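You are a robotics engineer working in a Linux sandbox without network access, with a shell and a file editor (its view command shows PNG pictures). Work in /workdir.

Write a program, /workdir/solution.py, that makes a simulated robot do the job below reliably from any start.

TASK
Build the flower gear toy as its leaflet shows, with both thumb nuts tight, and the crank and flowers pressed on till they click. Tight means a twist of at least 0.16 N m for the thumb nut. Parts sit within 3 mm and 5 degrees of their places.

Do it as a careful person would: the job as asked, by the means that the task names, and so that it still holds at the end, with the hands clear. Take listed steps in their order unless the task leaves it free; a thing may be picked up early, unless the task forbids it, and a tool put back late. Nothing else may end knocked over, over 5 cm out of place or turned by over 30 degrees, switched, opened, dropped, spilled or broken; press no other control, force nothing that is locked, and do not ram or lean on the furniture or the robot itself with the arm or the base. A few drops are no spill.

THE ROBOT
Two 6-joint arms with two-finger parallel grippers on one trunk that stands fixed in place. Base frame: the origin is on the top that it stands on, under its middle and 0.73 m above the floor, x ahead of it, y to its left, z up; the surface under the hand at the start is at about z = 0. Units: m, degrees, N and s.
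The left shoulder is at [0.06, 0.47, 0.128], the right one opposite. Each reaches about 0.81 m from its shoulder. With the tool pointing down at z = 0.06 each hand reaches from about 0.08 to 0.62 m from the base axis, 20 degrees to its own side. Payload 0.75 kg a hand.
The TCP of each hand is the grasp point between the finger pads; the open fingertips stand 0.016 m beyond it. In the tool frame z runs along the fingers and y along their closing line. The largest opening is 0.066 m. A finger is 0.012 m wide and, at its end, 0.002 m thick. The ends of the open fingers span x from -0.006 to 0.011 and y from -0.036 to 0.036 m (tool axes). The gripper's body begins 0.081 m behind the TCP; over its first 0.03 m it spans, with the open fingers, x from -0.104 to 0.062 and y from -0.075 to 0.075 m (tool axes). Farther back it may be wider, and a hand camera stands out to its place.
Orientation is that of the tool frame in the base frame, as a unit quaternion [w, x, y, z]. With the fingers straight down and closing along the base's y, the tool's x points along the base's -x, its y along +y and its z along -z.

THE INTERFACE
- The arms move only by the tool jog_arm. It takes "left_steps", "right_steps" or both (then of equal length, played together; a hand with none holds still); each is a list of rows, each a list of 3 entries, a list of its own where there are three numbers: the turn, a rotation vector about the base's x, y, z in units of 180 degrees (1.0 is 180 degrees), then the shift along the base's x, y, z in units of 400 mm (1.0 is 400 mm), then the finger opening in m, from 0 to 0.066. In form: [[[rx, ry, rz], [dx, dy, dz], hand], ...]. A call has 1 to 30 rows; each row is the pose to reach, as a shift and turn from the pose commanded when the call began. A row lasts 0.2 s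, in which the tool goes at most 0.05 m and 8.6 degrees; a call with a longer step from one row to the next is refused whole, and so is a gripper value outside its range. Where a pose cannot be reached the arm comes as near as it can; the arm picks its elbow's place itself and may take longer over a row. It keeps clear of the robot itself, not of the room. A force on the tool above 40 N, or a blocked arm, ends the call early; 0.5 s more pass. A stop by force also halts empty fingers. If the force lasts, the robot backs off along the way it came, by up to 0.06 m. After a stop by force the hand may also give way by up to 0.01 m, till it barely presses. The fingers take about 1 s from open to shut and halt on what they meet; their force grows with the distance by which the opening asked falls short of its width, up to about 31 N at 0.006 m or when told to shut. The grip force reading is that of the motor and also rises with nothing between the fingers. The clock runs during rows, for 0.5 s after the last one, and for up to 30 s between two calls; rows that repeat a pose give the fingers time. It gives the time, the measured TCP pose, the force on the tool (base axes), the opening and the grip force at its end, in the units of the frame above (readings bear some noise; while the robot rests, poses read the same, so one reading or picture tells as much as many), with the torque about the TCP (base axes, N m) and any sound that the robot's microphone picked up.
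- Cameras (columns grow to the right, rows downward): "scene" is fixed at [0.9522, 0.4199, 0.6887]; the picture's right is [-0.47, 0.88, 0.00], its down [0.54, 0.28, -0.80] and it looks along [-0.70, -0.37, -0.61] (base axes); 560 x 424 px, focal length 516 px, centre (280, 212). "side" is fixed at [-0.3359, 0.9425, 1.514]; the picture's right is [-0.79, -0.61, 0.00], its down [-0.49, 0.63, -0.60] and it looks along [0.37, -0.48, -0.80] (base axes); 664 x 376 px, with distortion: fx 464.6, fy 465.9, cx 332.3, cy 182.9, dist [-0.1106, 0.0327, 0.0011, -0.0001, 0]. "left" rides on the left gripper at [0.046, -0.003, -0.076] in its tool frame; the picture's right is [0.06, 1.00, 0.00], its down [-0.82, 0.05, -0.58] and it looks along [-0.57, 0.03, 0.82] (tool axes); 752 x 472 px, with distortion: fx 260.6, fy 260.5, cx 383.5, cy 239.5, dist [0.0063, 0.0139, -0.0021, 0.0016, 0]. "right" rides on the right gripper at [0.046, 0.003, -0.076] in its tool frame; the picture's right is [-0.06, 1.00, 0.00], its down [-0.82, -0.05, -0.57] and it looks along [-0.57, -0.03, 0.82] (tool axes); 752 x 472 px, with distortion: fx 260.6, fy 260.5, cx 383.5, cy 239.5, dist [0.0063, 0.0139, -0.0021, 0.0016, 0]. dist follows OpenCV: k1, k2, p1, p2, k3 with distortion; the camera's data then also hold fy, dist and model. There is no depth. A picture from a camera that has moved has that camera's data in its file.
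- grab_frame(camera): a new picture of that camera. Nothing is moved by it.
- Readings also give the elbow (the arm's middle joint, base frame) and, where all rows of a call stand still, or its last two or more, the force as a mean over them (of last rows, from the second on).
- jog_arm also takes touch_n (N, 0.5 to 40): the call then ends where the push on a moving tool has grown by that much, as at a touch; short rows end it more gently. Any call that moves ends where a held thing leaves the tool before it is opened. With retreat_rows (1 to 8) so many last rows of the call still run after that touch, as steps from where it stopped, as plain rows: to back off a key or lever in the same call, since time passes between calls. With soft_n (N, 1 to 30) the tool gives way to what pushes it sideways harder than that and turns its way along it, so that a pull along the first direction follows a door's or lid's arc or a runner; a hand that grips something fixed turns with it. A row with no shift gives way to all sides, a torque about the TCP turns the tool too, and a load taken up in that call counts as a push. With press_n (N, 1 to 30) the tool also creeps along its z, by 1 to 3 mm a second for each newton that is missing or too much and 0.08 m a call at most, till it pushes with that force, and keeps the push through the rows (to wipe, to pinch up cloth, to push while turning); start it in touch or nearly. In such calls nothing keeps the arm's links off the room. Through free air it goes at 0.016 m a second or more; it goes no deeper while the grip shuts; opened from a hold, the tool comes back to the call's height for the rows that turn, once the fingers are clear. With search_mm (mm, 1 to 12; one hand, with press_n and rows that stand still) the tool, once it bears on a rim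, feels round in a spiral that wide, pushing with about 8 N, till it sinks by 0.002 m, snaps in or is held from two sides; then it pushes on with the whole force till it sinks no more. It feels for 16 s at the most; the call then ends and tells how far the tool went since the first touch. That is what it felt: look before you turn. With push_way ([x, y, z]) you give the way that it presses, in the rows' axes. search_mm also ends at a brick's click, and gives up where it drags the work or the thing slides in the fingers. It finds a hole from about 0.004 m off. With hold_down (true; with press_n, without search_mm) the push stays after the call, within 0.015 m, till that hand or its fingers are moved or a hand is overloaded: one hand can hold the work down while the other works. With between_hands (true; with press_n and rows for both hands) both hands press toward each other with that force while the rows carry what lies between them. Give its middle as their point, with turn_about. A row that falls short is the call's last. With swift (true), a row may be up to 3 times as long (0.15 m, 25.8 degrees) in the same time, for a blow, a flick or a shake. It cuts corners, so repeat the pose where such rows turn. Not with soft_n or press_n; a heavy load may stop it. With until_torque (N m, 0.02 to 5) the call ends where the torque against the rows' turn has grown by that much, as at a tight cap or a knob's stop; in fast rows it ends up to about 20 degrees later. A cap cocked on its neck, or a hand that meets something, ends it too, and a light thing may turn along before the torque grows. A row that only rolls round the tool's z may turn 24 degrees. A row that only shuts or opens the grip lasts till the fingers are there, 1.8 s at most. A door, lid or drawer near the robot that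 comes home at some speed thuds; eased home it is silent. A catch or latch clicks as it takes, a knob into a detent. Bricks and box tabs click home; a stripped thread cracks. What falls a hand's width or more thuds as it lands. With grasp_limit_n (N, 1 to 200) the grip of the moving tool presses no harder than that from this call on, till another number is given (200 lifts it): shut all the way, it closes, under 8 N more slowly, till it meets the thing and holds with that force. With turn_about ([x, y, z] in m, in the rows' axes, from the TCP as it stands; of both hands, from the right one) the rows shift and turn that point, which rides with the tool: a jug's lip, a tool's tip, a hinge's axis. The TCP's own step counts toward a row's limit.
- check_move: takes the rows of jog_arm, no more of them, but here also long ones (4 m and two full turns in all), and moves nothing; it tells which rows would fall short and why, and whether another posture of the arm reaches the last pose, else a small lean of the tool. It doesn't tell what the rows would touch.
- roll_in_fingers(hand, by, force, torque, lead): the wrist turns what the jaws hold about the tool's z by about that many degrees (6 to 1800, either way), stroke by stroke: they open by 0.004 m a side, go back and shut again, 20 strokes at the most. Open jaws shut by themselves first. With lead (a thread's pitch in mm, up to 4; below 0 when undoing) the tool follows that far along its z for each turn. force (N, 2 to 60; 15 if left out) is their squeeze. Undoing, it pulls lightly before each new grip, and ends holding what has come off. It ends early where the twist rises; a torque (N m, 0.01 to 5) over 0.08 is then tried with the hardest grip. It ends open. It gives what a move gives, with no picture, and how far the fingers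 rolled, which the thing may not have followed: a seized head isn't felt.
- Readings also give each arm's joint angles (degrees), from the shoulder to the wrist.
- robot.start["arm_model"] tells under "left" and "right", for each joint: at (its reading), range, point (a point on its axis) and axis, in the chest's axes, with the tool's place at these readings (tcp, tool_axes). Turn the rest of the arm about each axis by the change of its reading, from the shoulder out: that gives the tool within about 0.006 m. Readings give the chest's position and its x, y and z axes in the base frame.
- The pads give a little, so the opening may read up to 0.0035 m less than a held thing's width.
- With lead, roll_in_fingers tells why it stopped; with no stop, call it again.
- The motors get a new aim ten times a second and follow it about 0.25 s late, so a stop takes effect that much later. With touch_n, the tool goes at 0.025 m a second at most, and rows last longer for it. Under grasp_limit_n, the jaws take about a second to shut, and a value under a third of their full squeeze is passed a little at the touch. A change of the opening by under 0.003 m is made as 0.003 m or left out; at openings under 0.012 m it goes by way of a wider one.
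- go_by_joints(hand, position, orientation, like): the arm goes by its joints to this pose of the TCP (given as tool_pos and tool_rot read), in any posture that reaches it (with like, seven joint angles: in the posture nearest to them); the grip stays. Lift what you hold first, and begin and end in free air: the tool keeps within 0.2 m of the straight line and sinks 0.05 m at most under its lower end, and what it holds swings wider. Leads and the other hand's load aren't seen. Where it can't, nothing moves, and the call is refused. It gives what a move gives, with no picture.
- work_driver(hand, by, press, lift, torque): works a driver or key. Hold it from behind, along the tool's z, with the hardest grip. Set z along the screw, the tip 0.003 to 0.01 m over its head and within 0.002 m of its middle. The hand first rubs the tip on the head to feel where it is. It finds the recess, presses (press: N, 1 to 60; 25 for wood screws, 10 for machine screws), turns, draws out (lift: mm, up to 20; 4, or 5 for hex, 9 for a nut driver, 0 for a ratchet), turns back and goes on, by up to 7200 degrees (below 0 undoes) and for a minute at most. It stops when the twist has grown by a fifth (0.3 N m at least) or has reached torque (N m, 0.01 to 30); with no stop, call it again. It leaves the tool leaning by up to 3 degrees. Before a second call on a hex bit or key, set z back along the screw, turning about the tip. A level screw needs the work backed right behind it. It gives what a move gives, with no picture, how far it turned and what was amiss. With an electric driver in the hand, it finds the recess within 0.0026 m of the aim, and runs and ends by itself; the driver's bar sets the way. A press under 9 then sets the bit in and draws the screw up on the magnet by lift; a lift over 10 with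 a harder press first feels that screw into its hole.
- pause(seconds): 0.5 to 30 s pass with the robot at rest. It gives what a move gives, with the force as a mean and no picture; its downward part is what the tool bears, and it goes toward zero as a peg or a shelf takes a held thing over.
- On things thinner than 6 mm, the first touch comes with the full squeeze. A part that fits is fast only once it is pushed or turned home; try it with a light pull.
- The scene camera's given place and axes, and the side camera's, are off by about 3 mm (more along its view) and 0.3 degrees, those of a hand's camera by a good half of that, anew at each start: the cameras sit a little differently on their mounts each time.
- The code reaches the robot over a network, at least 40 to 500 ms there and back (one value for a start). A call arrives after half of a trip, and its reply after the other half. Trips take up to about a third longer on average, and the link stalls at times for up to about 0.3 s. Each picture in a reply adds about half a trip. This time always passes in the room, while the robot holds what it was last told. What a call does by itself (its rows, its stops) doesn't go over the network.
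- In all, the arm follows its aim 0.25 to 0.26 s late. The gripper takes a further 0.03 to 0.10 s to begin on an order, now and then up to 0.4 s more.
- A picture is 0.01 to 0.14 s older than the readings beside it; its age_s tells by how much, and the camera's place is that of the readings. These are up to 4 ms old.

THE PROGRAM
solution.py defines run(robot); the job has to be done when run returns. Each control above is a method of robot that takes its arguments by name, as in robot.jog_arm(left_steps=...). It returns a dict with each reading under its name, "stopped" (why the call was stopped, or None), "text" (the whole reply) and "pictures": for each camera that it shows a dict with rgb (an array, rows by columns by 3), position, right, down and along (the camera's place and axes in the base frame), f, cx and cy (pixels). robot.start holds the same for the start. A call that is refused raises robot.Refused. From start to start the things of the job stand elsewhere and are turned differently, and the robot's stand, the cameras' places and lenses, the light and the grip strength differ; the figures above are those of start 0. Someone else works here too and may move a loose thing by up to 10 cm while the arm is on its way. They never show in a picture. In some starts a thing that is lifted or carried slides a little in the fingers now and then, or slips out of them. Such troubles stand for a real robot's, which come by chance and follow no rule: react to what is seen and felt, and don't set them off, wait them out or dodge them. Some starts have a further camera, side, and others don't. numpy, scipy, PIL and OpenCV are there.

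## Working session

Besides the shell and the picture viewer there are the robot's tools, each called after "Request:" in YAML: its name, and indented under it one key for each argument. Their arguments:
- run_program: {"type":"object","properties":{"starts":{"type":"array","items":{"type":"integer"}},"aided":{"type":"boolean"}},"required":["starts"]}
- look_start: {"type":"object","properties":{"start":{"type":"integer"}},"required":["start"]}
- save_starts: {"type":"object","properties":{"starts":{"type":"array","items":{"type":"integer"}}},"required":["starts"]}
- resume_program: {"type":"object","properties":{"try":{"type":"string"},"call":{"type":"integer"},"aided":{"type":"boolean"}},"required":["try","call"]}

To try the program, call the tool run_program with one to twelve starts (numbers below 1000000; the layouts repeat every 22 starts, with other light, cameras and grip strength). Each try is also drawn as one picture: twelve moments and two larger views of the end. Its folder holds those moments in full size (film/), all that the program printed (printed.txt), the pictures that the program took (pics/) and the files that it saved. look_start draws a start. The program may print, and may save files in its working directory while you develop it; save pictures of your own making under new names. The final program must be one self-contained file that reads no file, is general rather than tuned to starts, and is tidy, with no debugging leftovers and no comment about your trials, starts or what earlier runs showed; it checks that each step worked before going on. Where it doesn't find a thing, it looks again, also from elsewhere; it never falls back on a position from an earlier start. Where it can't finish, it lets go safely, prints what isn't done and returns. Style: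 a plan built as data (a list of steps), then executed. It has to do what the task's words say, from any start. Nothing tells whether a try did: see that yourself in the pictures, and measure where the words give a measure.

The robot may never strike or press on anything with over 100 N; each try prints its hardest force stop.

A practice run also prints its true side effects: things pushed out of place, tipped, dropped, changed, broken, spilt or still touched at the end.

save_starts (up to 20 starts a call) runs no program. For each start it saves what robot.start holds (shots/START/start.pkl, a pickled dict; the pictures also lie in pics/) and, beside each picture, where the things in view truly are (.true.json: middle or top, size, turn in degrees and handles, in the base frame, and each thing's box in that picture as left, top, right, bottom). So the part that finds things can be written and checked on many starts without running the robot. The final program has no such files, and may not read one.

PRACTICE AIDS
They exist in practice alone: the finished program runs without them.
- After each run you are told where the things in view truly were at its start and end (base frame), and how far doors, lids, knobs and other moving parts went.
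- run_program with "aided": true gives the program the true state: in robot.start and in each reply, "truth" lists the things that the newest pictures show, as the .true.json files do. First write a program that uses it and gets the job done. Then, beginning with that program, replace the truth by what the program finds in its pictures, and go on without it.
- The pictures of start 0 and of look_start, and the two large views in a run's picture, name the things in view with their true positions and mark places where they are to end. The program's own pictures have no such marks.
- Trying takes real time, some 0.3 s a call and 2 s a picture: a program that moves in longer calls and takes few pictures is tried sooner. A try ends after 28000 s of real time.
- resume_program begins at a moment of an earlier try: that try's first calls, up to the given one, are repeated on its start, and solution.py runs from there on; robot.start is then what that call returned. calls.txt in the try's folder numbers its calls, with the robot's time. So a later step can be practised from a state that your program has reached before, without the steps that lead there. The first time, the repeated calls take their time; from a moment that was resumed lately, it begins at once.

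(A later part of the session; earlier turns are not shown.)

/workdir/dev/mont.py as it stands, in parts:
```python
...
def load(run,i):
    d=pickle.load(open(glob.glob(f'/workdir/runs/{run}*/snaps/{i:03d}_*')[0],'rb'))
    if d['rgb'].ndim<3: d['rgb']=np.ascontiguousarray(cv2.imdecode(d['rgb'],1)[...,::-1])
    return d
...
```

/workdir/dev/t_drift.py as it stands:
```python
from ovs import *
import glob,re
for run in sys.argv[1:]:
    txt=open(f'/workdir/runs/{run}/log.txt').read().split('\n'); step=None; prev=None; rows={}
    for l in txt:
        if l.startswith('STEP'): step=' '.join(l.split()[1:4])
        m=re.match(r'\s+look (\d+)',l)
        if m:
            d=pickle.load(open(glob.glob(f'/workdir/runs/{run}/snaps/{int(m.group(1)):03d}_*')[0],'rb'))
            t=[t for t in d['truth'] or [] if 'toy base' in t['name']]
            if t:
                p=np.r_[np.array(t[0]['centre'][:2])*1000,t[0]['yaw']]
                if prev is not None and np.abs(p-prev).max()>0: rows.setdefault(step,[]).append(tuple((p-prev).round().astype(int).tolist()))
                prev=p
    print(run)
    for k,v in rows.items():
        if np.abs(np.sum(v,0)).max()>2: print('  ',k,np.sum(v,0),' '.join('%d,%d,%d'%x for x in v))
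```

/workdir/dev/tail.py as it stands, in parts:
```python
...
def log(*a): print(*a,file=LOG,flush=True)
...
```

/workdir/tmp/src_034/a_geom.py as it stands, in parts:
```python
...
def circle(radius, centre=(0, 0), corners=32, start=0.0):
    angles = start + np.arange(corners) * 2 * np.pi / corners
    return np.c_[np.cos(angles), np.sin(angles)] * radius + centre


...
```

```bash
cd /workdir; grep -H "TROUBLE\|GAVE\|END" runs/040_*/log.txt | cut -c1-220; echo; grep -n "STEP 14" -A70 runs/040_start113/log.txt | cut -c1-260 | head -120
```

```text
runs/040_start108/log.txt:TROUBLE fit_gear ('pink',) call 237 the pink gear is not where it was 
runs/040_start108/log.txt:TROUBLE fit_cap ('yellow flower', 'yellow') call 548 the base is not where it was 
runs/040_start108/log.txt:END call 690 real 1756 cpu 48 MB 202
runs/040_start111/log.txt:TROUBLE fit_gear ('green',) call 179 the green gear is not where it was 
runs/040_start111/log.txt:TROUBLE fit_strip () call 270 the right arm was stopped: stopped in row 7 (right hand): the held thing left the tool; the commanded pose is now the measured one 
runs/040_start111/log.txt:END call 594 real 1589 cpu 44 MB 202
runs/040_start112/log.txt:END call 558 real 1734 cpu 38 MB 201
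runs/040_start113/log.txt:TROUBLE fit_cap ('blue flower', 'blue') call 422 the right arm was stopped: it fell short 
runs/040_start113/log.txt:TROUBLE fit_cap ('blue flower', 'blue') call 443 the right arm was stopped: it fell short 
runs/040_start113/log.txt:TROUBLE fit_cap ('blue flower', 'blue') call 466 the right arm was stopped: it fell short 
runs/040_start113/log.txt:TROUBLE fit_cap ('blue flower', 'blue') call 487 the right arm was stopped: it fell short 
runs/040_start113/log.txt:END call 662 real 1638 cpu 57 MB 210
runs/040_start115/log.txt:TROUBLE fit_gear ('pink',) call 199 the pink gear is not where it was 
runs/040_start115/log.txt:END call 566 real 1594 cpu 39 MB 202
runs/040_start116/log.txt:END call 655 real 1727 cpu 41 MB 201
runs/040_start117/log.txt:TROUBLE fit_gear ('pink',) call 288 the pink gear does not go into its place 
runs/040_start117/log.txt:TROUBLE fit_gear ('pink',) call 374 the pink gear does not go into its place 
runs/040_start117/log.txt:TROUBLE fit_gear ('pink',) call 460 the pink gear does not go into its place 
runs/040_start117/log.txt:TROUBLE fit_gear ('pink',) call 546 the pink gear does not go into its place 
runs/040_start117/log.txt:TROUBLE fit_cap ('red flower', 'red') call 831 the right arm was stopped: it fell short 
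runs/040_start117/log.txt:END call 991 real 2468 cpu 69 MB 200
runs/040_start118/log.txt:END call 559 real 1662 cpu 42 MB 210
runs/040_start119/log.txt:TROUBLE fit_gear ('blue',) call 164 the blue gear is not where it was 
runs/040_start119/log.txt:END call 613 real 1767 cpu 50 MB 209
runs/040_start120/log.txt:TROUBLE fit_gear ('pink',) call 228 the fingers did not close on the pink gear 
runs/040_start120/log.txt:END call 615 real 1589 cpu 43 MB 201
runs/040_start122/log.txt:END call 629 real 1636 cpu 44 MB 220
runs/040_start131/log.txt:TROUBLE fit_cap ('pink flower', 'pink') call 463 the fingers did not close on the pink flower 
runs/040_start131/log.txt:TROUBLE fit_cap ('pink flower', 'pink') call 485 the pink flower is not where it was 
runs/040_start131/log.txt:END call 582 real 1543 cpu 47 MB 202

301:STEP 14 fit_cap ['blue flower', 'blue'] call 416 t 734.1 real 1117 cpu 32
302-  plan 6.7 1 legs, checks 36
303- leg right hold 30.5 from [ 215.05 -427.2    -0.14] tilt10 yaw73 to [300.58 -11.11  49.6 ] tilt9 yaw13 (43.5, 38.5)
304-  look 108 {'flower': True} 2.5
305-  before 0.74 [ 0.49 -0.14  0.88  1.44 -1.03 -0.02]
306-   >> 421 jog_arm right hand out of reach, approached as far as the arm can: row 7 (row 7: the arm would meet the robot's body; short by 0.005 m and 0.0 degrees)
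307-TROUBLE fit_cap ('blue flower', 'blue') call 422 the right arm was stopped: it fell short 
308-  look 109 {'base': True, 'flower': True, 'gear b': True} 5.4
309-  look 110 {'base': True, 'flower': True} 1.0
310-  look 111 {'base': True, 'flower': True} 1.7
311-  look 112 {'base': True, 'flower': True, 'gear b': True} 0.6
312-  look 113 {'base': True, 'flower': True} 0.2
313-  look 114 {'base': True, 'flower': True} 0.9
314-  look 115 {'base': True, 'flower': True} 0.7
315-  look 116 {'flower': True} 1.6
316-  plan 7.5 1 legs, checks 38
317- leg right hold 30.5 from [ 215.41 -427.32    0.74] tilt8 yaw-106 to [300.16 -10.95  49.6 ] tilt9 yaw13 (36.5, 38.5)
318-   >> 442 jog_arm right hand out of reach, approached as far as the arm can: row 21 (row 21: the arm would meet the robot's body; short by 0.004 m and 0.0 degrees)
319-TROUBLE fit_cap ('blue flower', 'blue') call 443 the right arm was stopped: it fell short 
320-  look 117 {'base': True, 'flower': True, 'gear b': True} 0.7
321-  look 118 {'base': True, 'flower': True} 0.6
322-  look 119 {'base': True, 'flower': True} 0.6
323-  look 120 {'base': True, 'flower': True, 'gear b': True} 1.7
324-  look 121 {'base': True, 'flower': True} 1.1
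325-  look 122 {'base': True, 'flower': True} 0.6
326-  look 123 {'base': True, 'flower': True} 0.7
327-  look 124 {'flower': True} 0.9
328-  plan 9.3 1 legs, checks 58
329- leg right hold 30.5 from [ 215.39 -427.33    0.74] tilt8 yaw73 to [300.15 -10.93  49.6 ] tilt9 yaw13 (43.5, 38.5)
330-  look 125 {'flower': True} 0.6
331-  before 0.74 [ 0.34  0.02 -0.07  0.24 -0.83 -0.09]
332-   >> 465 jog_arm right hand out of reach, approached as far as the arm can: row 6 (row 6: the arm would meet the robot's body; short by 0.005 m and 0.0 degrees)
333-TROUBLE fit_cap ('blue flower', 'blue') call 466 the right arm was stopped: it fell short 
334-  look 126 {'base': True, 'flower': True, 'gear b': True} 0.6
335-  look 127 {'base': True, 'flower': True} 0.5
336-  look 128 {'base': True, 'flower': True} 0.8
337-  look 129 {'gear b': False, 'base': True, 'flower': True} 0.6
338-  look 130 {'base': True, 'flower': True} 0.8
339-  look 131 {'base': True, 'flower': True} 0.3
340-  look 132 {'base': True, 'flower': True} 0.9
341-  look 133 {'flower': True} 0.8
342-  plan 11.0 1 legs, checks 73
343- leg right hold 30.5 from [ 215.74 -427.34    0.67] tilt8 yaw-106 to [300.15 -10.94  49.6 ] tilt9 yaw13 (36.5, 38.5)
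344-   >> 486 jog_arm right hand out of reach, approached as far as the arm can: row 21 (row 21: the arm would meet the robot's body; short by 0.007 m and 0.0 degrees)
345-TROUBLE fit_cap ('blue flower', 'blue') call 487 the right arm was stopped: it fell short 
346-  look 134 {'base': True, 'flower': True, 'gear b': True} 0.8
347-  look 135 {'base': True, 'flower': True} 0.3
348-  look 136 {'base': True, 'flower': True} 0.5
349-  look 137 {'gear b': False, 'base': True, 'flower': True} 2.4
350-  look 138 {'base': True, 'flower': True} 1.4
351-  look 139 {'base': True, 'flower': True} 0.3
352-  look 140 {'base': True, 'flower': True} 1.2
353-  look 141 {'flower': True} 0.3
354-  plan 11.4 1 legs, checks 74
355- leg right hold 30.5 from [ 215.69 -427.37    0.67] tilt28 yaw-106 to [300.11 -10.96  49.6 ] tilt29 yaw28 (43.5, 38.5)
356-  look 142 {'flower': True} 6.5
357-  before 0.78 [-0.39  0.61 -0.74 -1.45  1.58 -0.25]
358-  grasp [-0.85 -1.1   0.76  0.15 -0.05 -0.07] width 31.6 30.5
359-  look 143 {'base': True, 'flower': True, 'gear b': True} 0.8
360-  held 0.69 [-0.83 -0.01  0.73 -0.16 -0.25 -0.05]
361-  look 144 {'base': True, 'gear b': True} 1.3
362-  held 0.71 [-0.41 -0.08  0.53  0.05 -0.38 -0.03]
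363-  peck [-0. -0.] [-1.12 -0.95  0.47 -0.27  0.28  0.1 ] [-1.6, -2.6, 2.8]
364-  press False [296.97 -12.97  74.41] [3.6, 7.3, 8.9] 31.6
365-   >> 518 jog_arm heard: snap
366-  press True [296.88 -13.2   73.23] [3.8, 5.4, 9.0] 31.6
367-  pressed [-1.13 -1.02 -1.   -0.34  0.36 -0.35]
368-  look 145 {'base': True, 'flower': True, 'gear b': True} 2.7
369-  seated 0.78 [-0.79 -0.42 -0.38  0.14 -0.32 -0.5 ]
370-STEP 15 fit_cap ['red flower', 'red'] call 523 t 896.3 real 1285 cpu 44
371-  plan 23.5 3 legs, checks 100
```

```bash
cd /workdir; awk '/^STEP 10/,/^STEP 11/' runs/040_start117/log.txt | grep -v "  look" | cut -c1-200 | head -75; echo ...; grep -h "robot's body\|out of reach" runs/0[34]*/log.txt | cut -c1-200 | sort | uniq | head -30
```

```text
STEP 10 fit_gear ['pink'] call 220 t 366.6 real 515 cpu 25
  plan 8.5 2 legs, checks 9
 leg left hold 14.0 from [380.38 290.74  16.88] tilt0 yaw-39 to [135.  30.   0.] tilt0 yaw-90 (27.0, 22.0)
  before 0.63 [-0.07  0.22  0.46 -0.63  0.3  -0.19]
  grasp [ 1.27 -0.84  0.55 -0.08  0.21  0.2 ] width 12.200000000000001 14.0
  held 0.62 [-0.4   0.15 -0.79 -0.47 -0.23  0.6 ]
  laid at 0.7322260182494458 [-1.6, 5.2, 9.1]
  lies 0.67 [ 0.47  0.44  0.06 -0.36 -0.44 -0.13]
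  plan 7.5 1 legs, checks 7
 leg right hold 14.0 from [134.81  31.72   0.96] tilt0 yaw89 to [ 303.01 -127.49   24.  ] tilt0 yaw24 (27.0, 22.0)
  before 0.66 [-1.1   1.41  0.5   0.76  0.93  0.13]
  grasp [ 0.57  0.33 -0.38 -0.1   0.04 -0.03] width 12.7 14.0
  held 0.61 [ 0.18 -0.21 -0.73  0.28 -0.14  0.01]
  held 0.63 [ 0.04 -0.   -0.1   0.09  0.22  0.  ]
  peck [-0. -0.] [ 0.91  1.68 19.66  0.42 -0.09  0.09] [-0.7, -1.8, 12.3]
  held 0.63 [ 0.   -0.01  0.    0.01  0.01  0.12]
  peck [-0. -0.] [ 1.19  1.32 19.73  0.38 -0.39  0.19] [-0.5, -1.6, 13.4]
  held 0.63 [-0.04  0.13 -0.02 -0.23 -0.03 -0.01]
  peck [-0.  -0.3] [ 0.85  0.47 20.    0.49 -0.37  0.01] [-0.8, -0.4, 13.3]
  held 0.64 [-0.02  0.03  0.07 -0.13  0.05 -0.03]
  peck [-0.3 -0.3] [ 0.01  0.1  19.98  0.43 -0.29  0.19] [0.2, 0.0, 13.8]
  held 0.65 [ 0.02  0.01 -0.04 -0.03 -0.04  0.05]
  peck [-0.3 -0.6] [ 0.39  0.77 20.    0.52 -0.37 -0.02] [0.5, 1.9, 16.0]
  held 0.66 [-0.03 -0.01  0.01 -0.07 -0.07  0.09]
  peck [-0.6 -0.6] [-0.95 -1.31 19.93  0.32 -0.26  0.02] [-1.9, -2.5, 14.5]
  held 0.64 [ 0.    0.01  0.05  0.04  0.07 -0.08]
  peck [-0.3 -0.3] [-0.02  0.03 19.7   0.38 -0.25  0.16] [-0.5, 0.5, 14.5]
  held 0.65 [ 0.01  0.   -0.03 -0.01 -0.02  0.08]
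  peck [-1.2  0.3] [-1.56 -0.09 19.62  0.2  -0.33  0.3 ] [-2.0, -3.5, 14.0]
  held 0.64 [ 0.01 -0.09 -0.03  0.31  0.06  0.17]
  peck [ 0.6 -1.2] [-0.11 -1.43 19.68  0.44 -0.24  0.14] [-1.7, -1.5, 14.2]
  held 0.63 [-0.03  0.05 -0.09 -0.19 -0.13  0.19]
  peck [ 1.2 -0.9] [ 0.87 -0.75 19.76  0.41 -0.27 -0.  ] [-2.3, -4.9, 13.9]
  held 0.61 [ 0.06  0.12 -0.08 -0.31  0.2   0.16]
  peck [-1.2  1.2] [-0.41  0.51 19.92  0.38 -0.33  0.19] [-1.2, -2.1, 13.1]
  held 0.64 [-0.11 -0.08  0.02  0.06 -0.37  0.09]
  peck [-1.2  1.5] [-0.46  1.04 19.75  0.54 -0.26  0.02] [-1.9, -2.4, 13.9]
  held 0.63 [ 0.02 -0.14 -0.17  0.42 -0.08  0.21]
  peck [ 1.8 -0.9] [ 0.82 -0.44 20.11  0.47 -0.02  0.14] [-1.0, -0.4, 14.0]
  held 0.65 [-0.01  0.04  0.04  0.01  0.05 -0.01]
  peck [-1.8  1.2] [-0.92  1.02 19.69  0.29 -0.31 -0.02] [-4.1, -4.8, 12.8]
  held 0.64 [ 0.01 -0.12 -0.09  0.3  -0.05  0.22]
  peck [ 1.8 -1.2] [ 0.63 -0.17 19.37  0.42 -0.13 -0.01] [-2.7, -3.3, 12.8]
  held 0.64 [ 0.01  0.2  -0.4  -0.44  0.33  1.29]
  peck [ 1.8 -1.5] [ 1.54 -2.03 19.85  0.28 -0.2   0.23] [-4.2, -5.8, 14.6]
TROUBLE fit_gear ('pink',) call 288 the pink gear does not go into its place 
  held 0.64 [ 0.02  0.   -0.18 -0.25 -0.25  0.05]
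  laid at -0.5369142175759798 [-3.1, -1.3, 10.1]
  lies 0.21 [-0.26  0.01 -0.19 -0.43 -0.39  1.62]
spot [ 339.76 -308.23   32.32] 0.62 pink gear (array([ 338.24, -304.48,   34.53]), 0)
  plan 4.5 1 legs, checks 6
 leg right hold 14.0 from [ 338.21 -304.62   17.53] tilt0 yaw30 to [ 302.41 -126.93   24.  ] tilt0 yaw24 (27.0, 22.0)
  before 0.72 [-0.06  0.17 -0.21  0.16  0.15  0.17]
  grasp [ 0.07  0.33  0.11 -0.2   0.25 -0.24] width 12.5 14.0
  held 0.62 [-1.07 -0.18 -0.98  0.48 -0.51  1.08]
  held 0.63 [ 0.09  0.03 -0.16 -0.19  0.26  0.  ]
  peck [-0. -0.] [ 1.32  1.18 19.34  0.29 -0.28  0.09] [-2.5, -3.1, 12.6]
  held 0.62 [-0.03  0.02 -0.12 -0.14 -0.12  0.23]
  peck [-0. -0.] [ 0.7   0.69 19.56  0.27 -0.4   0.24] [-2.3, -3.1, 11.7]
  held 0.63 [-0.02  0.01  0.05 -0.03  0.06 -0.02]
  peck [-0.3 -0.3] [ 0.39  0.37 19.76  0.37 -0.31  0.04] [-1.3, -1.4, 14.7]
  held 0.62 [ 0.   -0.02 -0.06 -0.03 -0.09  0.13]
  peck [-0.3 -0.3] [-1.6   0.62 20.02  0.38 -0.07 -0.02] [-1.3, -2.9, 12.7]
  held 0.62 [-0.01 -0.02 -0.    0.12  0.05 -0.01]
  peck [-0.3 -0.6] [-0.15 -0.84 19.86  0.31 -0.3   0.03] [-2.1, -3.0, 13.1]
  held 0.61 [-0.02  0.01  0.09 -0.05  0.09  0.1 ]
  peck [-0.3 -0.3] [-0.62 -0.58 19.55  0.35 -0.32 -0.03] [-2.4, -3.8, 14.1]
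  held 0.61 [-0.01  0.02  0.    0.01 -0.03 -0.03]
  peck [ 0.9 -0.9] [ 1.38 -0.03 19.62  0.27 -0.23  0.13] [-2.5, -3.5, 12.1]
  held 0.63 [ 0.02  0.02 -0.02 -0.14  0.06  0.09]
  peck [-0.6  0.9] [ 0.27  0.41 19.73  0.33 -0.22 -0.07] [-0.6, -2.0, 13.7]
  held 0.62 [-0.03 -0.02 -0.03  0.1  -0.11  0.07]
  peck [ 0.6 -1.5] [-0.19 -1.15 19.93  0.36 -0.15  0.02] [-1.3, -0.9, 12.5]
  held 0.60 [ 0.05  0.02 -0.06 -0.14  0.01 -0.03]
  peck [-0.6  1.5] [-0.02  1.83 19.51  0.31 -0.32  0.5 ] [1.0, -0.7, 15.1]
...
    raise Trouble("a place is out of reach")
   >> 421 jog_arm right hand out of reach, approached as far as the arm can: row 7 (row 7: the arm would meet the robot's body; short by 0.005 m and 0.0 degrees)
   >> 442 jog_arm right hand out of reach, approached as far as the arm can: row 21 (row 21: the arm would meet the robot's body; short by 0.004 m and 0.0 degrees)
   >> 465 jog_arm right hand out of reach, approached as far as the arm can: row 6 (row 6: the arm would meet the robot's body; short by 0.005 m and 0.0 degrees)
   >> 486 jog_arm right hand out of reach, approached as far as the arm can: row 21 (row 21: the arm would meet the robot's body; short by 0.007 m and 0.0 degrees)
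   >> 62 jog_arm right hand out of reach, approached as far as the arm can: row 5 (row 5: the arm would meet the robot's body; short by 0.0 m and 3.0 degrees)
   >> 65 jog_arm right hand out of reach, approached as far as the arm can: row 12 (row 12: the arm would meet the robot's body; short by 0.022 m and 0.0 degrees)
   >> 70 jog_arm right hand out of reach, approached as far as the arm can: row 2 (row 2: joint 6 at its end (1 is at the shoulder); short by 0.009 m and 6.0 degrees)
   >> 73 jog_arm right hand out of reach, approached as far as the arm can: row 1 (row 1: joint 6 at its end (1 is at the shoulder); short by 0.002 m and 7.0 degrees)
   >> 830 jog_arm right hand out of reach, approached as far as the arm can: row 4 (row 4: the arm would meet the robot's body; short by 0.005 m and 0.0 degrees)
<run_path>.Trouble: a place is out of reach
TROUBLE fit_gear ('red',) call 162 a place is out of reach 
TROUBLE fit_gear ('red',) call 163 a place is out of reach 
TROUBLE fit_gear ('red',) call 164 a place is out of reach 
TROUBLE fit_gear ('red',) call 165 a place is out of reach 
TROUBLE fit_gear ('red',) call 166 a place is out of reach 
TROUBLE fit_gear ('red',) call 167 a place is out of reach 
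TROUBLE fit_gear ('red',) call 168 a place is out of reach 
TROUBLE withdraw a place is out of reach Traceback (most recent call last):
```

```bash
cd /workdir; grep -n "force\|stopped" runs/040_start118/log.txt | cut -c1-260 | head; python3 dev/t_drift.py runs/040_start119 2>&1 | tail -30
```

```text
179:   >> 216 jog_arm stops so far: 1, the hardest at 40 N | stopped in row 1 (left hand): the force on the tool passed its limit at 40 N (the readings are from after the stop); the commanded pose is now the measured one
325:   >> 317 jog_arm stops so far: 1, the hardest at 40 N | stopped in row 20 (right hand): the torque grew by the amount asked; the commanded pose is now the measured one
326:  stroke -29.243628163611323 stopped in row 20 (right hand): the torque grew by the amount asked; the commanded pose is now the measured one -0.14 26.8
426:   >> 391 jog_arm stops so far: 1, the hardest at 40 N | stopped in row 20 (left hand): the torque grew by the amount asked; the commanded pose is now the measured one
427:  stroke -30.906064319096224 stopped in row 20 (left hand): the torque grew by the amount asked; the commanded pose is now the measured one -0.21 26.8
Traceback (most recent call last):
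  File "/workdir/dev/t_drift.py", line 4, in <module>
    txt=open(f'/workdir/runs/{run}/log.txt').read().split('\n'); step=None; prev=None; rows={}
        ~~~~^^^^^^^^^^^^^^^^^^^^^^^^^^^^^^^^
FileNotFoundError: [Errno 2] No such file or directory: '/workdir/runs/runs/040_start119/log.txt'
```

```bash
cd /workdir; sed -n 160,200p runs/040_start118/log.txt | cut -c1-230; python3 dev/t_drift.py 040_start119 2>&1 | tail -30; awk '/^STEP 10/,/^STEP 11/' runs/040_start117/log.txt | grep -v "  look\|  held" | cut -c1-200 | tail -22
```

```text
  before 0.71 [ 0.24  0.32 -0.29 -0.11  0.01 -0.02]
  grasp [ 0.08  0.11  0.31 -0.11  0.16 -0.01] width 12.8 14.0
  look 64 {'base': True, 'flower': True, 'gear b': True, 'strip': True} 3.9
  held 0.68 [ 0.4  -0.02 -0.83  0.22 -0.11  0.3 ]
  look 65 {'base': True, 'flower': True, 'strip': True} 1.0
  held 0.69 [ 0.05  0.01 -0.03  0.09 -0.07 -0.03]
  peck [-0. -0.] [-0.18  1.48 11.31  0.38  0.12  0.1 ] [-1.3, 5.1, 2.3]
  down [ 0.14 -0.86  0.31 -0.43 -0.13  0.03] [3.4, -8.6, 12.9]
  look 66 {'base': True, 'flower': True, 'strip': True} 2.3
  seated 0.71 [ 0.43 -0.53  0.14 -0.3  -0.14  0.09]
STEP 10 fit_gear ['pink'] call 207 t 413.4 real 547 cpu 24
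  plan 8.6 2 legs, checks 12
 leg left hold 14.0 from [384.98 290.91  17.27] tilt0 yaw-21 to [150.   0.   0.] tilt0 yaw-72 (27.0, 22.0)
  look 67 {'gear b': True} 9.3
  before 0.64 [ 0.29 -0.01 -0.43 -0.14 -0.07  0.01]
  grasp [-0.02  0.53 -1.09  0.03 -0.15  0.12] width 12.8 14.0
  look 68 {'base': True} 0.0
  held 0.67 [-0.68  0.09 -2.06  0.18 -0.86 -0.05]
  laid at 0.7896252156596869 [-1.3, 3.7, 7.7]
   >> 216 jog_arm stops so far: 1, the hardest at 40 N | stopped in row 1 (left hand): the force on the tool passed its limit at 40 N (the readings are from after the stop); the commanded pose is now the measured one
   >> 217 jog_arm stops so far: 1, the hardest at 40 N
  look 69 {'base': True} 0.6
  lies 0.16 [-0.12 -0.02  0.01 -0.32  0.77  2.02]
   >> 219 jog_arm stops so far: 1, the hardest at 40 N
  look 70 {'base': True, 'gear b': True} 10.8
   >> 221 jog_arm stops so far: 1, the hardest at 40 N
  look 71 {'base': True, 'flower': True} 3.8
   >> 223 jog_arm stops so far: 1, the hardest at 40 N
  look 72 {'base': True, 'gear b': True, 'strip': True} 3.7
spot [152.92   2.36  15.94] 0.58 pink gear (array([147.62,   0.36,  17.74]), 0)
  plan 7.6 1 legs, checks 10
 leg right hold 14.0 from [147.52   0.34   0.74] tilt0 yaw89 to [ 287.91 -134.39   24.  ] tilt0 yaw15 (27.0, 22.0)
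   >> 225 jog_arm stops so far: 1, the hardest at 40 N
   >> 226 go_by_joints stops so far: 1, the hardest at 40 N
   >> 227 jog_arm stops so far: 1, the hardest at 40 N
  look 73 {'base': True} 0.3
  before 0.66 [ 0.03  0.93  0.22  0.08 -0.43 -0.11]
   >> 229 jog_arm stops so far: 1, the hardest at 40 N
   >> 230 jog_arm stops so far: 1, the hardest at 40 N
  grasp [ 0.59 -0.91 -0.48  0.23  0.08  0.02] width 12.6 14.0
   >> 231 jog_arm stops so far: 1, the hardest at 40 N
040_start119
   12 fit_nut ['right'] [ -9 -20  -3] 0,-1,0 -2,-2,0 -1,-1,-1 -1,-3,0 -1,-3,-1 -1,-3,0 -2,-4,-1 -1,-2,0 0,-1,0
 leg right hold 14.0 from [311.81 -58.79  34.47] tilt0 yaw87 to [ 302.39 -126.87   24.  ] tilt0 yaw24 (27.0, 22.0)
  before 0.66 [ 0.01 -0.1  -0.31  0.87  0.15  0.15]
  grasp [ 1.01  1.37  0.08  0.21  0.29 -0.19] width 13.2 14.0
  peck [-0. -0.] [ 0.55  0.92 19.85  0.31 -0.3  -0.  ] [-3.4, -5.1, 14.2]
  peck [-0.  -0.3] [ 0.38  0.63 19.76  0.67 -0.24  0.03] [-3.3, -4.1, 14.6]
  peck [-0.3 -0.3] [-0.21 -0.19 19.77  0.49 -0.4   0.14] [-3.7, -4.7, 13.2]
  peck [-0.  -0.6] [-0.25 -0.7  19.88  0.41 -0.34  0.1 ] [-2.5, -3.2, 15.4]
  peck [-0.9  0.3] [ 0.02 -0.02 19.82  0.3  -0.36 -0.26] [-1.3, -2.6, 13.7]
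  peck [-1.2  0.3] [-1.06  0.05 20.03  0.45 -0.36 -0.21] [-0.9, -3.0, 13.5]
  peck [ 1.2 -0.9] [ 0.83 -0.32 19.74  0.42 -0.38  0.09] [-1.1, -0.6, 16.3]
  peck [-0.9  1.2] [-0.27  0.53 20.02  0.4  -0.36 -0.01] [-0.2, -2.3, 15.1]
  peck [ 0.6 -1.5] [-0.44 -0.62 20.09  0.67 -0.21  0.41] [0.2, -0.8, 14.1]
  peck [ 1.2 -1.2] [ 1.22 -1.83 20.06  0.23 -0.25  0.19] [-1.8, -2.3, 14.1]
  peck [-1.2  1.5] [-1.37  1.87 20.16  0.36 -0.28 -0.1 ] [-3.4, -3.8, 13.3]
  peck [1.8 0.3] [ 0.75  0.64 19.71  0.5  -0.01 -0.05] [-2.8, -4.7, 14.3]
  peck [-1.2 -1.5] [-0.2  -1.26 20.16  0.48 -0.3  -0.01] [0.0, -1.8, 15.8]
  peck [ 2.1 -0. ] [ 2.43 -0.52 20.05  0.45 -0.28  0.02] [-2.9, -4.0, 13.7]
  peck [-2.1 -0.6] [-2.05 -0.21 20.35  0.45 -0.31  0.09] [0.4, -0.3, 16.1]
  peck [0.9 2.1] [-0.96 -0.48 11.19 -0.37  0.47  0.13] [-0.2, 1.5, 4.1]
  down [-0.59 -0.2   0.44  0.19 -0.24  0.11] [1.5, 1.3, 15.4]
  seated 0.70 [-0.3  -0.51  0.08  0.04 -0.09  0.25]
STEP 11 fit_strip [] call 637 t 1046.2 real 1605 cpu 52
```

```bash
cd /workdir; cat dev/t_bias.py; cat dev/ovs.py; cat dev/mont.py; awk '/^STEP 10/,/^STEP 11/' runs/040_start117/log.txt | grep "  look\|peck" | cut -c1-150 | sed -n 1,24p
```

```text
from ovs import *
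run,st,name,tname=sys.argv[1:5]; idx=eval(sys.argv[5]); lead=eval(sys.argv[6]); colour=sys.argv[7]
b=bench_of(run,int(st)); p=b.parts[name]
def look(i):
    d=load(run,i); S=b.survey; v=View(d['cam'],d,read_joints(d['read'],d['cam']),d['read'][d['cam']+'_width']*1000); S.advance(v); S.hide_fingers(v); v.fits=S.locate(v,sorted(S.known),b.covered(v)); return v,d
p.put(None)
for i in lead: look(i)
out=[]
for i in idx:
    d=load(run,i); T={t['name']:t for t in d['truth']}; t=T[tname]
    B=b.survey.frame('base'); c=np.array(t['centre'])*1000
    G=flat_pose(0,0,t['yaw']*DEG); G[:3,3]=c-p.kind.shape.middle; p.put(G)
    b.survey.doubt('base',0.4,0.15*DEG); v,d=look(i)
    B=b.survey.frame('base'); tb=T['gear toy base']
    seat=placed(B,(HOLES[colour],AXLE_LINE,0))
    TB=flat_pose(tb['centre'][0]*1000,tb['centre'][1]*1000,tb['yaw']*DEG); tseat=placed(TB,(HOLES[colour],AXLE_LINE,0))
    if f'{colour} hub gear'!=tname: tseat=np.array(T[f'{colour} hub gear']['centre'])*1000
    G=shifted(G,(seat-tseat)*[1,1,0]); tool=v.pose@inverse(b.survey.mount(v.hand))
    G=best_spin(p.kind,G,[v],[]); F=refine(p.kind.shape,G,[v],6,[],belief(G,G,np.r_[2,2,1.5,2*DEG,2*DEG,5*DEG]))
    e=(placed(F,p.kind.shape.middle)-seat-(c-tseat))[:2]; out.append(e)
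    print(i,'%.2f'%agreement(p.kind.shape,F,[v]),'believed',(placed(F,p.kind.shape.middle)-seat)[:2],'true',(c-tseat)[:2],'dz %.1f'%(placed(F,p.kind.shape.middle)[2]-c[2]),B[:2,3],tb['centre'][:2],v.shares.get('base'))
print(np.mean(out,0))
"""python3 ovs.py RUN STATE snap[,snap] [crop] [scale]: overlays known parts and fixtures"""
import sys,pickle; sys.path.insert(0,'/workdir/src')
from k_job import *
from mont import load,mont
np.set_printoptions(precision=2,suppress=True,linewidth=200)
def bench_of(run,k):
    d=pickle.load(open(f'/workdir/runs/{run}/state{k:02d}.pkl','rb')); b=Bench(); b.survey.__dict__.update(d['survey']); b.whites=d['whites']
    for n,p in d['parts'].items(): b.parts[n].__dict__.update(p)
    for n,F in d['others'].items(): b.others[n]=({'robot':ROBOT_FEET,'rest':REST,'leaflet':LEAFLET}[n],F)
    return b
def view_of(b,run,i):
    d=load(run,i); S=b.survey; q=read_joints(d['read'],d['cam'])
    v=View(d['cam'],d,q,d['read'][d['cam']+'_width']*1000); S.advance(v); S.hide_fingers(v); v.fits=S.locate(v,sorted(S.known)); return v
def draw(v,things,crop,sc):
    im=cv2.resize(v.rgb[crop[1]:crop[3],crop[0]:crop[2]],None,fx=sc,fy=sc,interpolation=cv2.INTER_CUBIC)
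    for shape,F in things:
        p=placed(F,shape.edges(placed(inverse(F),v.eye))[0]); p=p[v.ahead(p)[:,2]>10]
        for q in v.pixels(p):
            if np.abs(q).max()<3000: cv2.circle(im,tuple(np.round((q-crop[:2]+0.5)*sc-0.5).astype(int)),0,(0,255,0),-1)
    return im
if __name__=='__main__':
    run=sys.argv[1]; b=bench_of(run,int(sys.argv[2])); crop=eval(sys.argv[4]) if len(sys.argv)>4 else (0,0,752,472); sc=float(sys.argv[5]) if len(sys.argv)>5 else 1.5
    ims=[]
    for i in eval('['+sys.argv[3]+']'):
        v=view_of(b,run,i); print(i,v.fits); ims.append(draw(v,[(p.kind.shape,p.frame) for p in b.seen_parts()],crop,sc))
    mont(ims,2 if len(ims)>1 else 1,'/workdir/tmp/a.png')
import sys,glob,pickle,cv2,numpy as np
def mont(ims,cols,out,labels=None):
    ims=[np.ascontiguousarray(i) for i in ims]
    h=max(i.shape[0] for i in ims); w=max(i.shape[1] for i in ims)
    rows=(len(ims)+cols-1)//cols
    M=np.zeros((rows*h,cols*w,3),np.uint8)
    for k,i in enumerate(ims):
        i=i.copy()
        if labels: cv2.putText(i,str(labels[k]),(3,14),0,0.5,(255,0,255),1)
        M[k//cols*h:k//cols*h+i.shape[0],k%cols*w:k%cols*w+i.shape[1]]=i
    cv2.imwrite(out,M[...,::-1])
def load(run,i):
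    d=pickle.load(open(glob.glob(f'/workdir/runs/{run}*/snaps/{i:03d}_*')[0],'rb'))
    if d['rgb'].ndim<3: d['rgb']=np.ascontiguousarray(cv2.imdecode(d['rgb'],1)[...,::-1])
    return d
if __name__=='__main__':
    run=sys.argv[1]; idx=eval(sys.argv[2]); cols=int(sys.argv[3]); crop=eval(sys.argv[4]) if len(sys.argv)>4 else (0,0,752,472); sc=float(sys.argv[5]) if len(sys.argv)>5 else 1
    ims=[load(run,i)['rgb'][crop[1]:crop[3],crop[0]:crop[2]] for i in idx]
    if sc!=1: ims=[cv2.resize(i,None,fx=sc,fy=sc,interpolation=cv2.INTER_CUBIC if sc>1 else cv2.INTER_AREA) for i in ims]
    mont(ims,cols,'/workdir/tmp/a.png',list(idx))
  look 71 {'gear b': True} 4.8
  look 72 {'base': True} 0.1
  look 73 {'base': True} 0.0
  look 74 {'base': True} 1.0
  look 75 {'base': True, 'flower': True, 'strip': True} 15.3
  look 76 {'base': True, 'flower': True, 'strip': True} 1.6
  peck [-0. -0.] [ 0.91  1.68 19.66  0.42 -0.09  0.09] [-0.7, -1.8, 12.3]
  look 77 {'base': True, 'flower': True, 'strip': True} 2.4
  peck [-0. -0.] [ 1.19  1.32 19.73  0.38 -0.39  0.19] [-0.5, -1.6, 13.4]
  look 78 {'base': True, 'flower': True, 'strip': True} 1.3
  peck [-0.  -0.3] [ 0.85  0.47 20.    0.49 -0.37  0.01] [-0.8, -0.4, 13.3]
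  look 79 {'base': True, 'flower': True, 'strip': True} 2.0
  peck [-0.3 -0.3] [ 0.01  0.1  19.98  0.43 -0.29  0.19] [0.2, 0.0, 13.8]
  look 80 {'base': True, 'flower': True, 'strip': True} 0.5
  peck [-0.3 -0.6] [ 0.39  0.77 20.    0.52 -0.37 -0.02] [0.5, 1.9, 16.0]
  look 81 {'base': True, 'flower': True, 'strip': True} 0.2
  peck [-0.6 -0.6] [-0.95 -1.31 19.93  0.32 -0.26  0.02] [-1.9, -2.5, 14.5]
  look 82 {'base': True, 'flower': True, 'strip': True} 1.2
  peck [-0.3 -0.3] [-0.02  0.03 19.7   0.38 -0.25  0.16] [-0.5, 0.5, 14.5]
  look 83 {'base': True, 'flower': True, 'strip': True} 1.4
  peck [-1.2  0.3] [-1.56 -0.09 19.62  0.2  -0.33  0.3 ] [-2.0, -3.5, 14.0]
  look 84 {'base': True, 'flower': True, 'strip': True} 2.4
  peck [ 0.6 -1.2] [-0.11 -1.43 19.68  0.44 -0.24  0.14] [-1.7, -1.5, 14.2]
  look 85 {'base': True, 'flower': True, 'strip': True} 0.5
```

```bash
cd /workdir; python3 - <<'EOF'
import pickle,numpy as np
np.set_printoptions(precision=4,suppress=True,linewidth=200)
L=pickle.load(open('runs/040_start118/log.pkl','rb'))
for c,name,kw,r in L:
    if 213<=c<=219:
        print(c,name,{k:(len(v),np.round(np.array([x[1] for x in v])*400,1).tolist(),v[-1][2]) if 'steps' in k else v for k,v in kw.items()})
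        print('   ',r['t'],r['left_tool_pos'],r['left_force'],r['left_moment'],r['left_width'],r['left_joint angles'],r['stopped'])
EOF
```

```text
213 jog_arm {'left_steps': (19, [[-1.8, 1.2, 28.3], [-2.7, 1.8, 56.3], [-3.6, 2.5, 84.3], [-9.4, -29.8, 77.6], [-19.0, -61.7, 79.0], [-31.9, -93.1, 80.0], [-47.9, -124.0, 80.8], [-67.0, -153.8, 81.3], [-89.3, -182.2, 81.4], [-114.5, -209.0, 81.3], [-142.6, -233.9, 80.9], [-173.4, -256.4, 80.3], [-206.6, -276.4, 79.3], [-242.0, -293.6, 78.1], [-242.3, -292.0, 48.3], [-242.3, -292.2, 23.0], [-242.4, -292.4, -2.3], [-242.4, -292.6, -27.7], [-242.4, -292.6, -27.7]], 0.0)}
    430.4 [0.1508, -0.0042, 0.0509] [0.5, -2.8, 3.1] [0.16, 0.08, 0.07] 0.0128 [79.7, 30.0, 0.0, 80.9, -1.4, 68.7, 4.4] None
215 jog_arm {'left_steps': (15, [[0.3, -0.2, -0.8], [0.2, -0.0, -2.9], [0.3, -0.1, -4.7], [0.3, -0.1, -6.5], [0.3, -0.1, -8.4], [0.3, -0.2, -10.2], [0.4, -0.2, -12.1], [0.4, -0.3, -13.9], [0.4, -0.3, -15.7], [0.4, -0.3, -17.6], [0.4, -0.4, -19.4], [0.5, -0.4, -21.3], [0.4, -0.2, -22.6], [0.4, 0.2, -24.3], [0.4, 0.2, -24.3]], 0.0)}
    434.8 [0.1514, -0.0032, 0.0288] [-1.3, 3.7, 7.7] [0.16, 0.08, 0.0] 0.0128 [79.7, 32.2, 0.0, 81.8, -1.7, 66.8, 3.8] None
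216 jog_arm {'left_steps': (1, [[0.0, 0.0, 0.0]], 0.026)}
    435.9 [0.1538, -0.0024, 0.0269] [0.2, 0.9, -0.3] [-0.03, 0.04, 0.03] 0.0246 [79.4, 32.4, 0.0, 81.7, -1.7, 66.8, 3.7] stopped in row 1 (left hand): the force on the tool passed its limit at 40 N (the readings are from after the stop); the commanded pose is now the measured one
217 jog_arm {'left_steps': (6, [[0.5, -2.6, 15.3], [0.4, -2.4, 21.3], [0.3, -2.3, 27.3], [0.3, -2.1, 33.3], [0.2, -1.9, 39.3], [0.2, -1.9, 39.3]], 0.026)}
    438.0 [0.1528, -0.0024, 0.0541] [0.0, -0.6, -5.2] [-0.23, -0.04, 0.04] 0.0256 [79.6, 30.5, 0.0, 79.5, -1.8, 71.2, 3.8] None
219 jog_arm {'left_steps': (27, [[-0.7, 1.4, 21.7], [-0.9, 2.5, 45.9], [-1.1, 3.7, 70.1], [-1.3, 4.9, 94.3], [-0.9, 4.0, 84.6], [-0.4, 3.6, 79.8], [0.1, 3.5, 79.6], [0.5, 3.4, 79.4], [1.0, 3.3, 79.2], [1.4, 3.2, 79.1], [1.9, 3.1, 79.0], [2.3, 3.1, 78.9], [2.8, 3.0, 78.8], [3.3, 2.9, 78.7], [3.8, 2.8, 78.7], [4.2, 2.7, 78.7], [4.7, 2.7, 78.8], [5.3, 2.6, 78.8], [5.8, 2.6, 78.9], [6.3, 2.5, 79.0], [6.9, 2.5, 79.1], [7.4, 2.4, 79.3], [8.0, 2.4, 79.4], [8.6, 4.0, 52.8], [8.6, 3.9, 30.5], [8.5, 3.8, 8.3], [8.5, 3.8, 8.3]], 0.066)}
    445.0 [0.1607, -0.0037, 0.0812] [0.3, -1.8, 3.0] [0.22, 0.01, -0.06] 0.0656 [73.9, 34.7, 0.0, 67.8, 10.0, 86.2, -131.3] None
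```

```bash
cd /workdir/dev; python3 t_bias.py 040_start117 10 "pink gear" "pink hub gear" "range(75,92)" "[71,72,73,74]" pink; python3 mont.py 040_start117 "[75,76,80,84]" 2 "(230,90,560,340)" 2
```

```text
75 0.62 believed [ 0.17 -2.52] true [ 0.46 -1.87] dz 0.2 [282.8  -34.14] [0.28, -0.033] 0.9933774834437086
76 0.63 believed [-0.46 -1.33] true [ 0.46 -0.87] dz 0.4 [282.75 -34.14] [0.28, -0.033] 1.0
77 0.62 believed [-0.06 -0.61] true [0.46 0.13] dz 0.1 [282.8  -34.17] [0.28, -0.033] 0.9932432432432432
78 0.63 believed [-0.53 -1.92] true [ 0.46 -1.87] dz 0.5 [282.72 -34.12] [0.28, -0.033] 1.0
79 0.65 believed [-1.52 -1.76] true [-0.54 -1.87] dz 0.5 [282.76 -34.11] [0.28, -0.033] 1.0
80 0.65 believed [-1.35 -2.31] true [-0.54 -1.87] dz 0.0 [282.69 -34.13] [0.28, -0.033] 1.0
81 0.65 believed [-2.75 -3.07] true [-2.54 -2.87] dz 0.1 [282.85 -34.19] [0.28, -0.033] 1.0
82 0.65 believed [-1.59 -1.75] true [-0.54 -1.87] dz -0.0 [282.57 -34.15] [0.28, -0.033] 0.9866666666666667
83 0.65 believed [-2.82 -1.59] true [-2.54 -0.87] dz 0.3 [282.69 -34.18] [0.28, -0.033] 0.993421052631579
84 0.63 believed [-0.89 -1.8 ] true [-0.54 -1.87] dz 0.3 [282.77 -34.16] [0.28, -0.033] 1.0
85 0.63 believed [-0.18 -3.02] true [ 0.46 -2.87] dz 0.4 [282.77 -34.06] [0.28, -0.033] 1.0
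86 0.61 believed [-1.57 -0.81] true [-0.54 -0.87] dz 0.4 [282.75 -34.12] [0.28, -0.033] 0.9932885906040269
87 0.63 believed [-3.2  -0.21] true [-2.54  0.13] dz 0.3 [282.73 -34.1 ] [0.28, -0.033] 0.9934640522875817
88 0.63 believed [ 0.29 -2.27] true [ 1.46 -1.87] dz 0.1 [282.79 -34.07] [0.28, -0.033] 0.9932432432432432
89 0.64 believed [-2.58 -0.58] true [-1.54  0.13] dz 0.3 [282.74 -34.11] [0.28, -0.033] 1.0
90 0.64 believed [-0.13 -2.08] true [ 0.46 -1.87] dz 0.2 [282.68 -34.16] [0.28, -0.033] 1.0
91 0.64 believed [ 0.74 -3.39] true [ 1.46 -2.87] dz 0.6 [282.72 -34.12] [0.28, -0.033] 1.0
[-0.72 -0.31]
```

View /workdir/tmp/a.png

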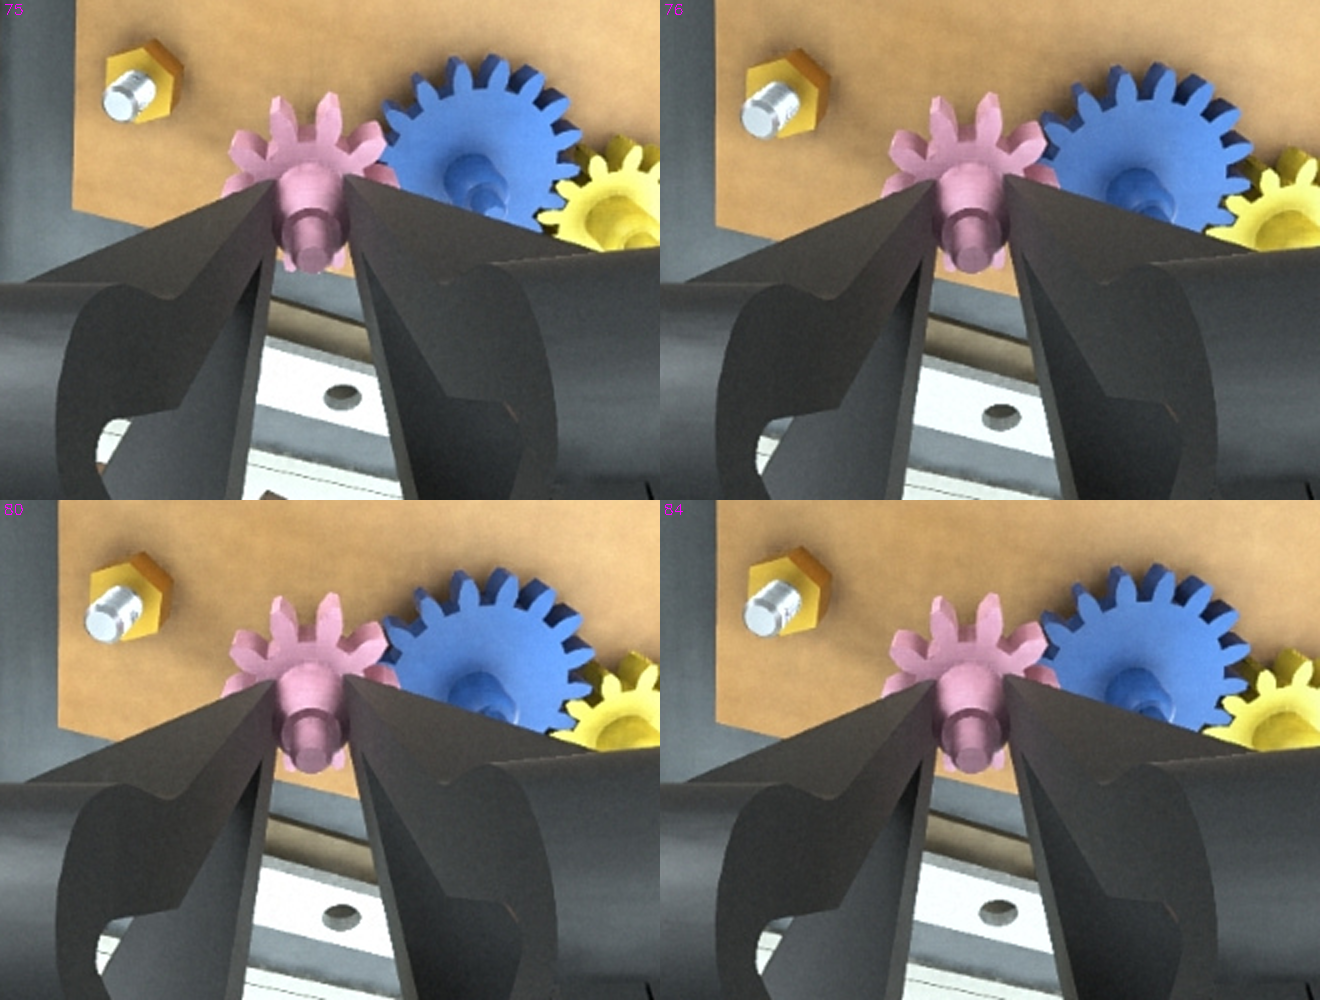

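```bash
cd /workdir; ls dev; grep -ln "search_mm" dev/*.py; grep -l "search" runs/*/log.txt runs/*/printed.txt 2>/dev/null | head; python3 - <<'EOF'
import glob,re,collections
rows=collections.defaultdict(list)
for f in sorted(glob.glob('runs/03[69]_*/log.txt')+glob.glob('runs/040_*/log.txt')):
    out=[];step=None
    n=collections.Counter()
    for l in open(f):
        if l.startswith('STEP'): step=int(l.split()[1])
        if l.startswith('  peck'): n[step]+=1
    print(f.split('/')[1].ljust(13),' '.join('%2d'%n[k] for k in range(1,20)))
EOF
```

```text
__pycache__
bias.py
build.py
colstat.py
crops.py
ed.py
exp1.py
exp2.py
exp3.py
exp4.py
exp5.py
exp6.py
exp_common.py
exp_data.py
find1.py
find2.py
fit2.py
fitdims.py
fitdims_min.py
fric.py
geo0.py
hyp.py
leaf.py
lib0.py
mont.py
off.py
ov.py
ovs.py
pecks.py
pegs.py
play.py
rec.py
showparts.py
sim0.py
slides.py
stats.py
stiff.py
t1.py
t_62.py
t_aim.py
t_axle.py
t_axle2.py
t_axle3.py
t_axle4.py
t_axle5.py
t_axle6.py
t_axle7.py
t_bias.py
t_bloom.py
t_bloom2.py
t_crank.py
t_cross.py
t_dims.py
t_dims2.py
t_dims3.py
t_drift.py
t_fit.py
t_foot.py
t_held.py
t_leaf.py
t_mask.py
t_nut.py
t_nuts.py
t_ov.py
t_plan.py
t_plan2.py
t_reach.py
t_res.py
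t_res2.py
t_roll.py
t_scatter.py
t_sign.py
t_sign2.py
t_sign3.py
tail.py
torq.py
runs/013_start2/log.txt
runs/017_start2/log.txt
036_start59    7  1  1  1  4 17  1  1  1  1  1  1  2  1  2  2 18  1  3
036_start60    1  1  1  1  1  1  1  1  1  2  1  1  1 11  6  8 10  4  2
036_start61    1  1  1  1  1  1  1  1  2  1  1  2  1  1  1  1 13 10  2
036_start62    1  1  1  1  2  1  1  1  1  1  1  0  0  0  0  0  0  0  0
036_start63    1  1  1  1  1  1  1  1 12  1  1  1  1  2  1  2  1  1  1
036_start92    1  1  1  1  1  3  1  1  1  1  1  1  1  3  1  3  3  1  1
039_start104   3  2  1  1  1 14  1  3  1  1  1  1  1  8  1  1  1  3  5
039_start108   2  1  1  1  1  2  0  0  0  0  0  0  0  0  0  0  0  0  0
039_start58    1  1  1  2  1  1  1  1  1  3  1  1  1  4  4  1  2  2  1
039_start64    1  2  1  1  1  1  2  1  1  1  1  2  1  1  2  7  1  2  2
039_start70    2  2  1  2  1  1  1  1  1  1  1  1  1  1  1  1  1  2  5
039_start84    1  1  1  1  1  1  1  1  1  3  1  1  1  1 17  1  2  1  2
039_start88    1  1  1  1  1  2  1  2  2  1  1  1  1  2  1  1  1  1  1
039_start99    1  1  1  1  1  1  1  1  1  1  1  1  2  1  1  1  1  3  1
040_start108   1  1  1  1  1  2  2  1 12  1  1  1  1  1  1  7  1  1  1
040_start111   1  2  1  1  1  1  1  1  1  1  1  1  1  1  1  1  1  1  1
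040_start112   1  1  1  1  1  3  1  1  1  2  1  1  1  1  2  1  1  1  1
040_start113   1  2  2  2  1  1  3  1  1  1  1  1  1  1  1  1  1  1  1
040_start115   1  1  1  1  1  1  1  1  1  1  1  1  1  1  1  2  1  1  1
040_start116   1  1  2  2  1  1  1 13  2  1  1  1  1  1  1  1  1  3  2
040_start117   1  1  1  1  1  1  1  1  1 80  1  1  1  2  1  3  2  1  2
040_start118   1  1  1  1  2  1  1  1  1  1  1  1  1  1  1  1  3  2  2
040_start119   2  1  1  1  1  1  1  1  1  1  1  2  1  2  1  1  2  2  1
040_start120   2  5  1  1  1  1  1  2  1  1  1  1  1  1  1  1  3  1  3
040_start122   1  1  1  1  1  1  1  1  1  1  1  1  1  1  3  3  1  1  7
040_start131   1  1  1  1  1  1  1  1  1  1  1  2  1  1  1  1  1  3  1
```

```bash
cd /workdir; cat > dev/t_seq.py <<'EOF'
import glob,re,collections,numpy as np,cv2,sys
seqs=[]
num=r'-?\d+\.?\d*'
for f in sorted(sum([glob.glob('/workdir/runs/%s_*/log.txt'%r) for r in sys.argv[1:]],[])):
    cur=None
    for l in open(f):
        if l.startswith('STEP'): step=int(l.split()[1])
        if l.startswith(' leg'): cur=dict(run=f.split('/')[3],step=step,leg=l.strip(),pecks=[],seated=None,down=None); seqs.append(cur)
        if l.startswith('  peck'): cur['pecks'].append(np.array(re.findall(num,l),float))
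        if l.startswith('  seated'): cur['seated']=np.array(re.findall(num,l),float)[1:]
        if l.startswith(('  down','  pressed')): cur['down']=np.array(re.findall(num,l),float)
big=[s for s in seqs if len(s['pecks'])>=7 and 5<s['step']<19]
ims=[]
for s in big:
    im=np.full((260,260,3),255,np.uint8); P=np.array(s['pecks']); to=lambda p:(int(130+p[0]*35),int(130-p[1]*35))
    for r in (1,2,3): cv2.circle(im,(130,130),35*r,(210,210,210),1)
    top=np.median(P[:,4])
    for k,p in enumerate(P):
        ok=p[4]<top-3; low=p[4]<top-0.5
        cv2.circle(im,to(p[2:4]),4,(0,160,0) if ok else (255,120,0) if low else (0,0,255),-1); cv2.putText(im,str(k),(to(p[2:4])[0]+4,to(p[2:4])[1]-3),0,0.3,(0,0,0),1)
    if s['down'] is not None: cv2.drawMarker(im,to(s['down']),(0,160,0),cv2.MARKER_CROSS,12,1)
    if s['seated'] is not None: cv2.drawMarker(im,to(s['seated']),(160,0,160),cv2.MARKER_TILTED_CROSS,12,1)
    w=s['leg'].split()
    cv2.putText(im,'%s st%d %s %s %s'%(s['run'].replace('start',''),s['step'],w[1][0],*re.findall(r'tilt\d+ yaw-?\d+',s['leg'])[-1].split()),(2,12),0,0.4,(0,0,0),1); cv2.rectangle(im,(0,0),(259,259),(0,0,0),1)
    ims.append(im)
while len(ims)%5: ims.append(ims[0]*0)
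cv2.imwrite('/workdir/tmp/a.png',np.vstack([np.hstack(ims[i:i+5]) for i in range(0,len(ims),5)]))
EOF
python3 dev/t_seq.py 036 039 040
```

```text
(no output)
```

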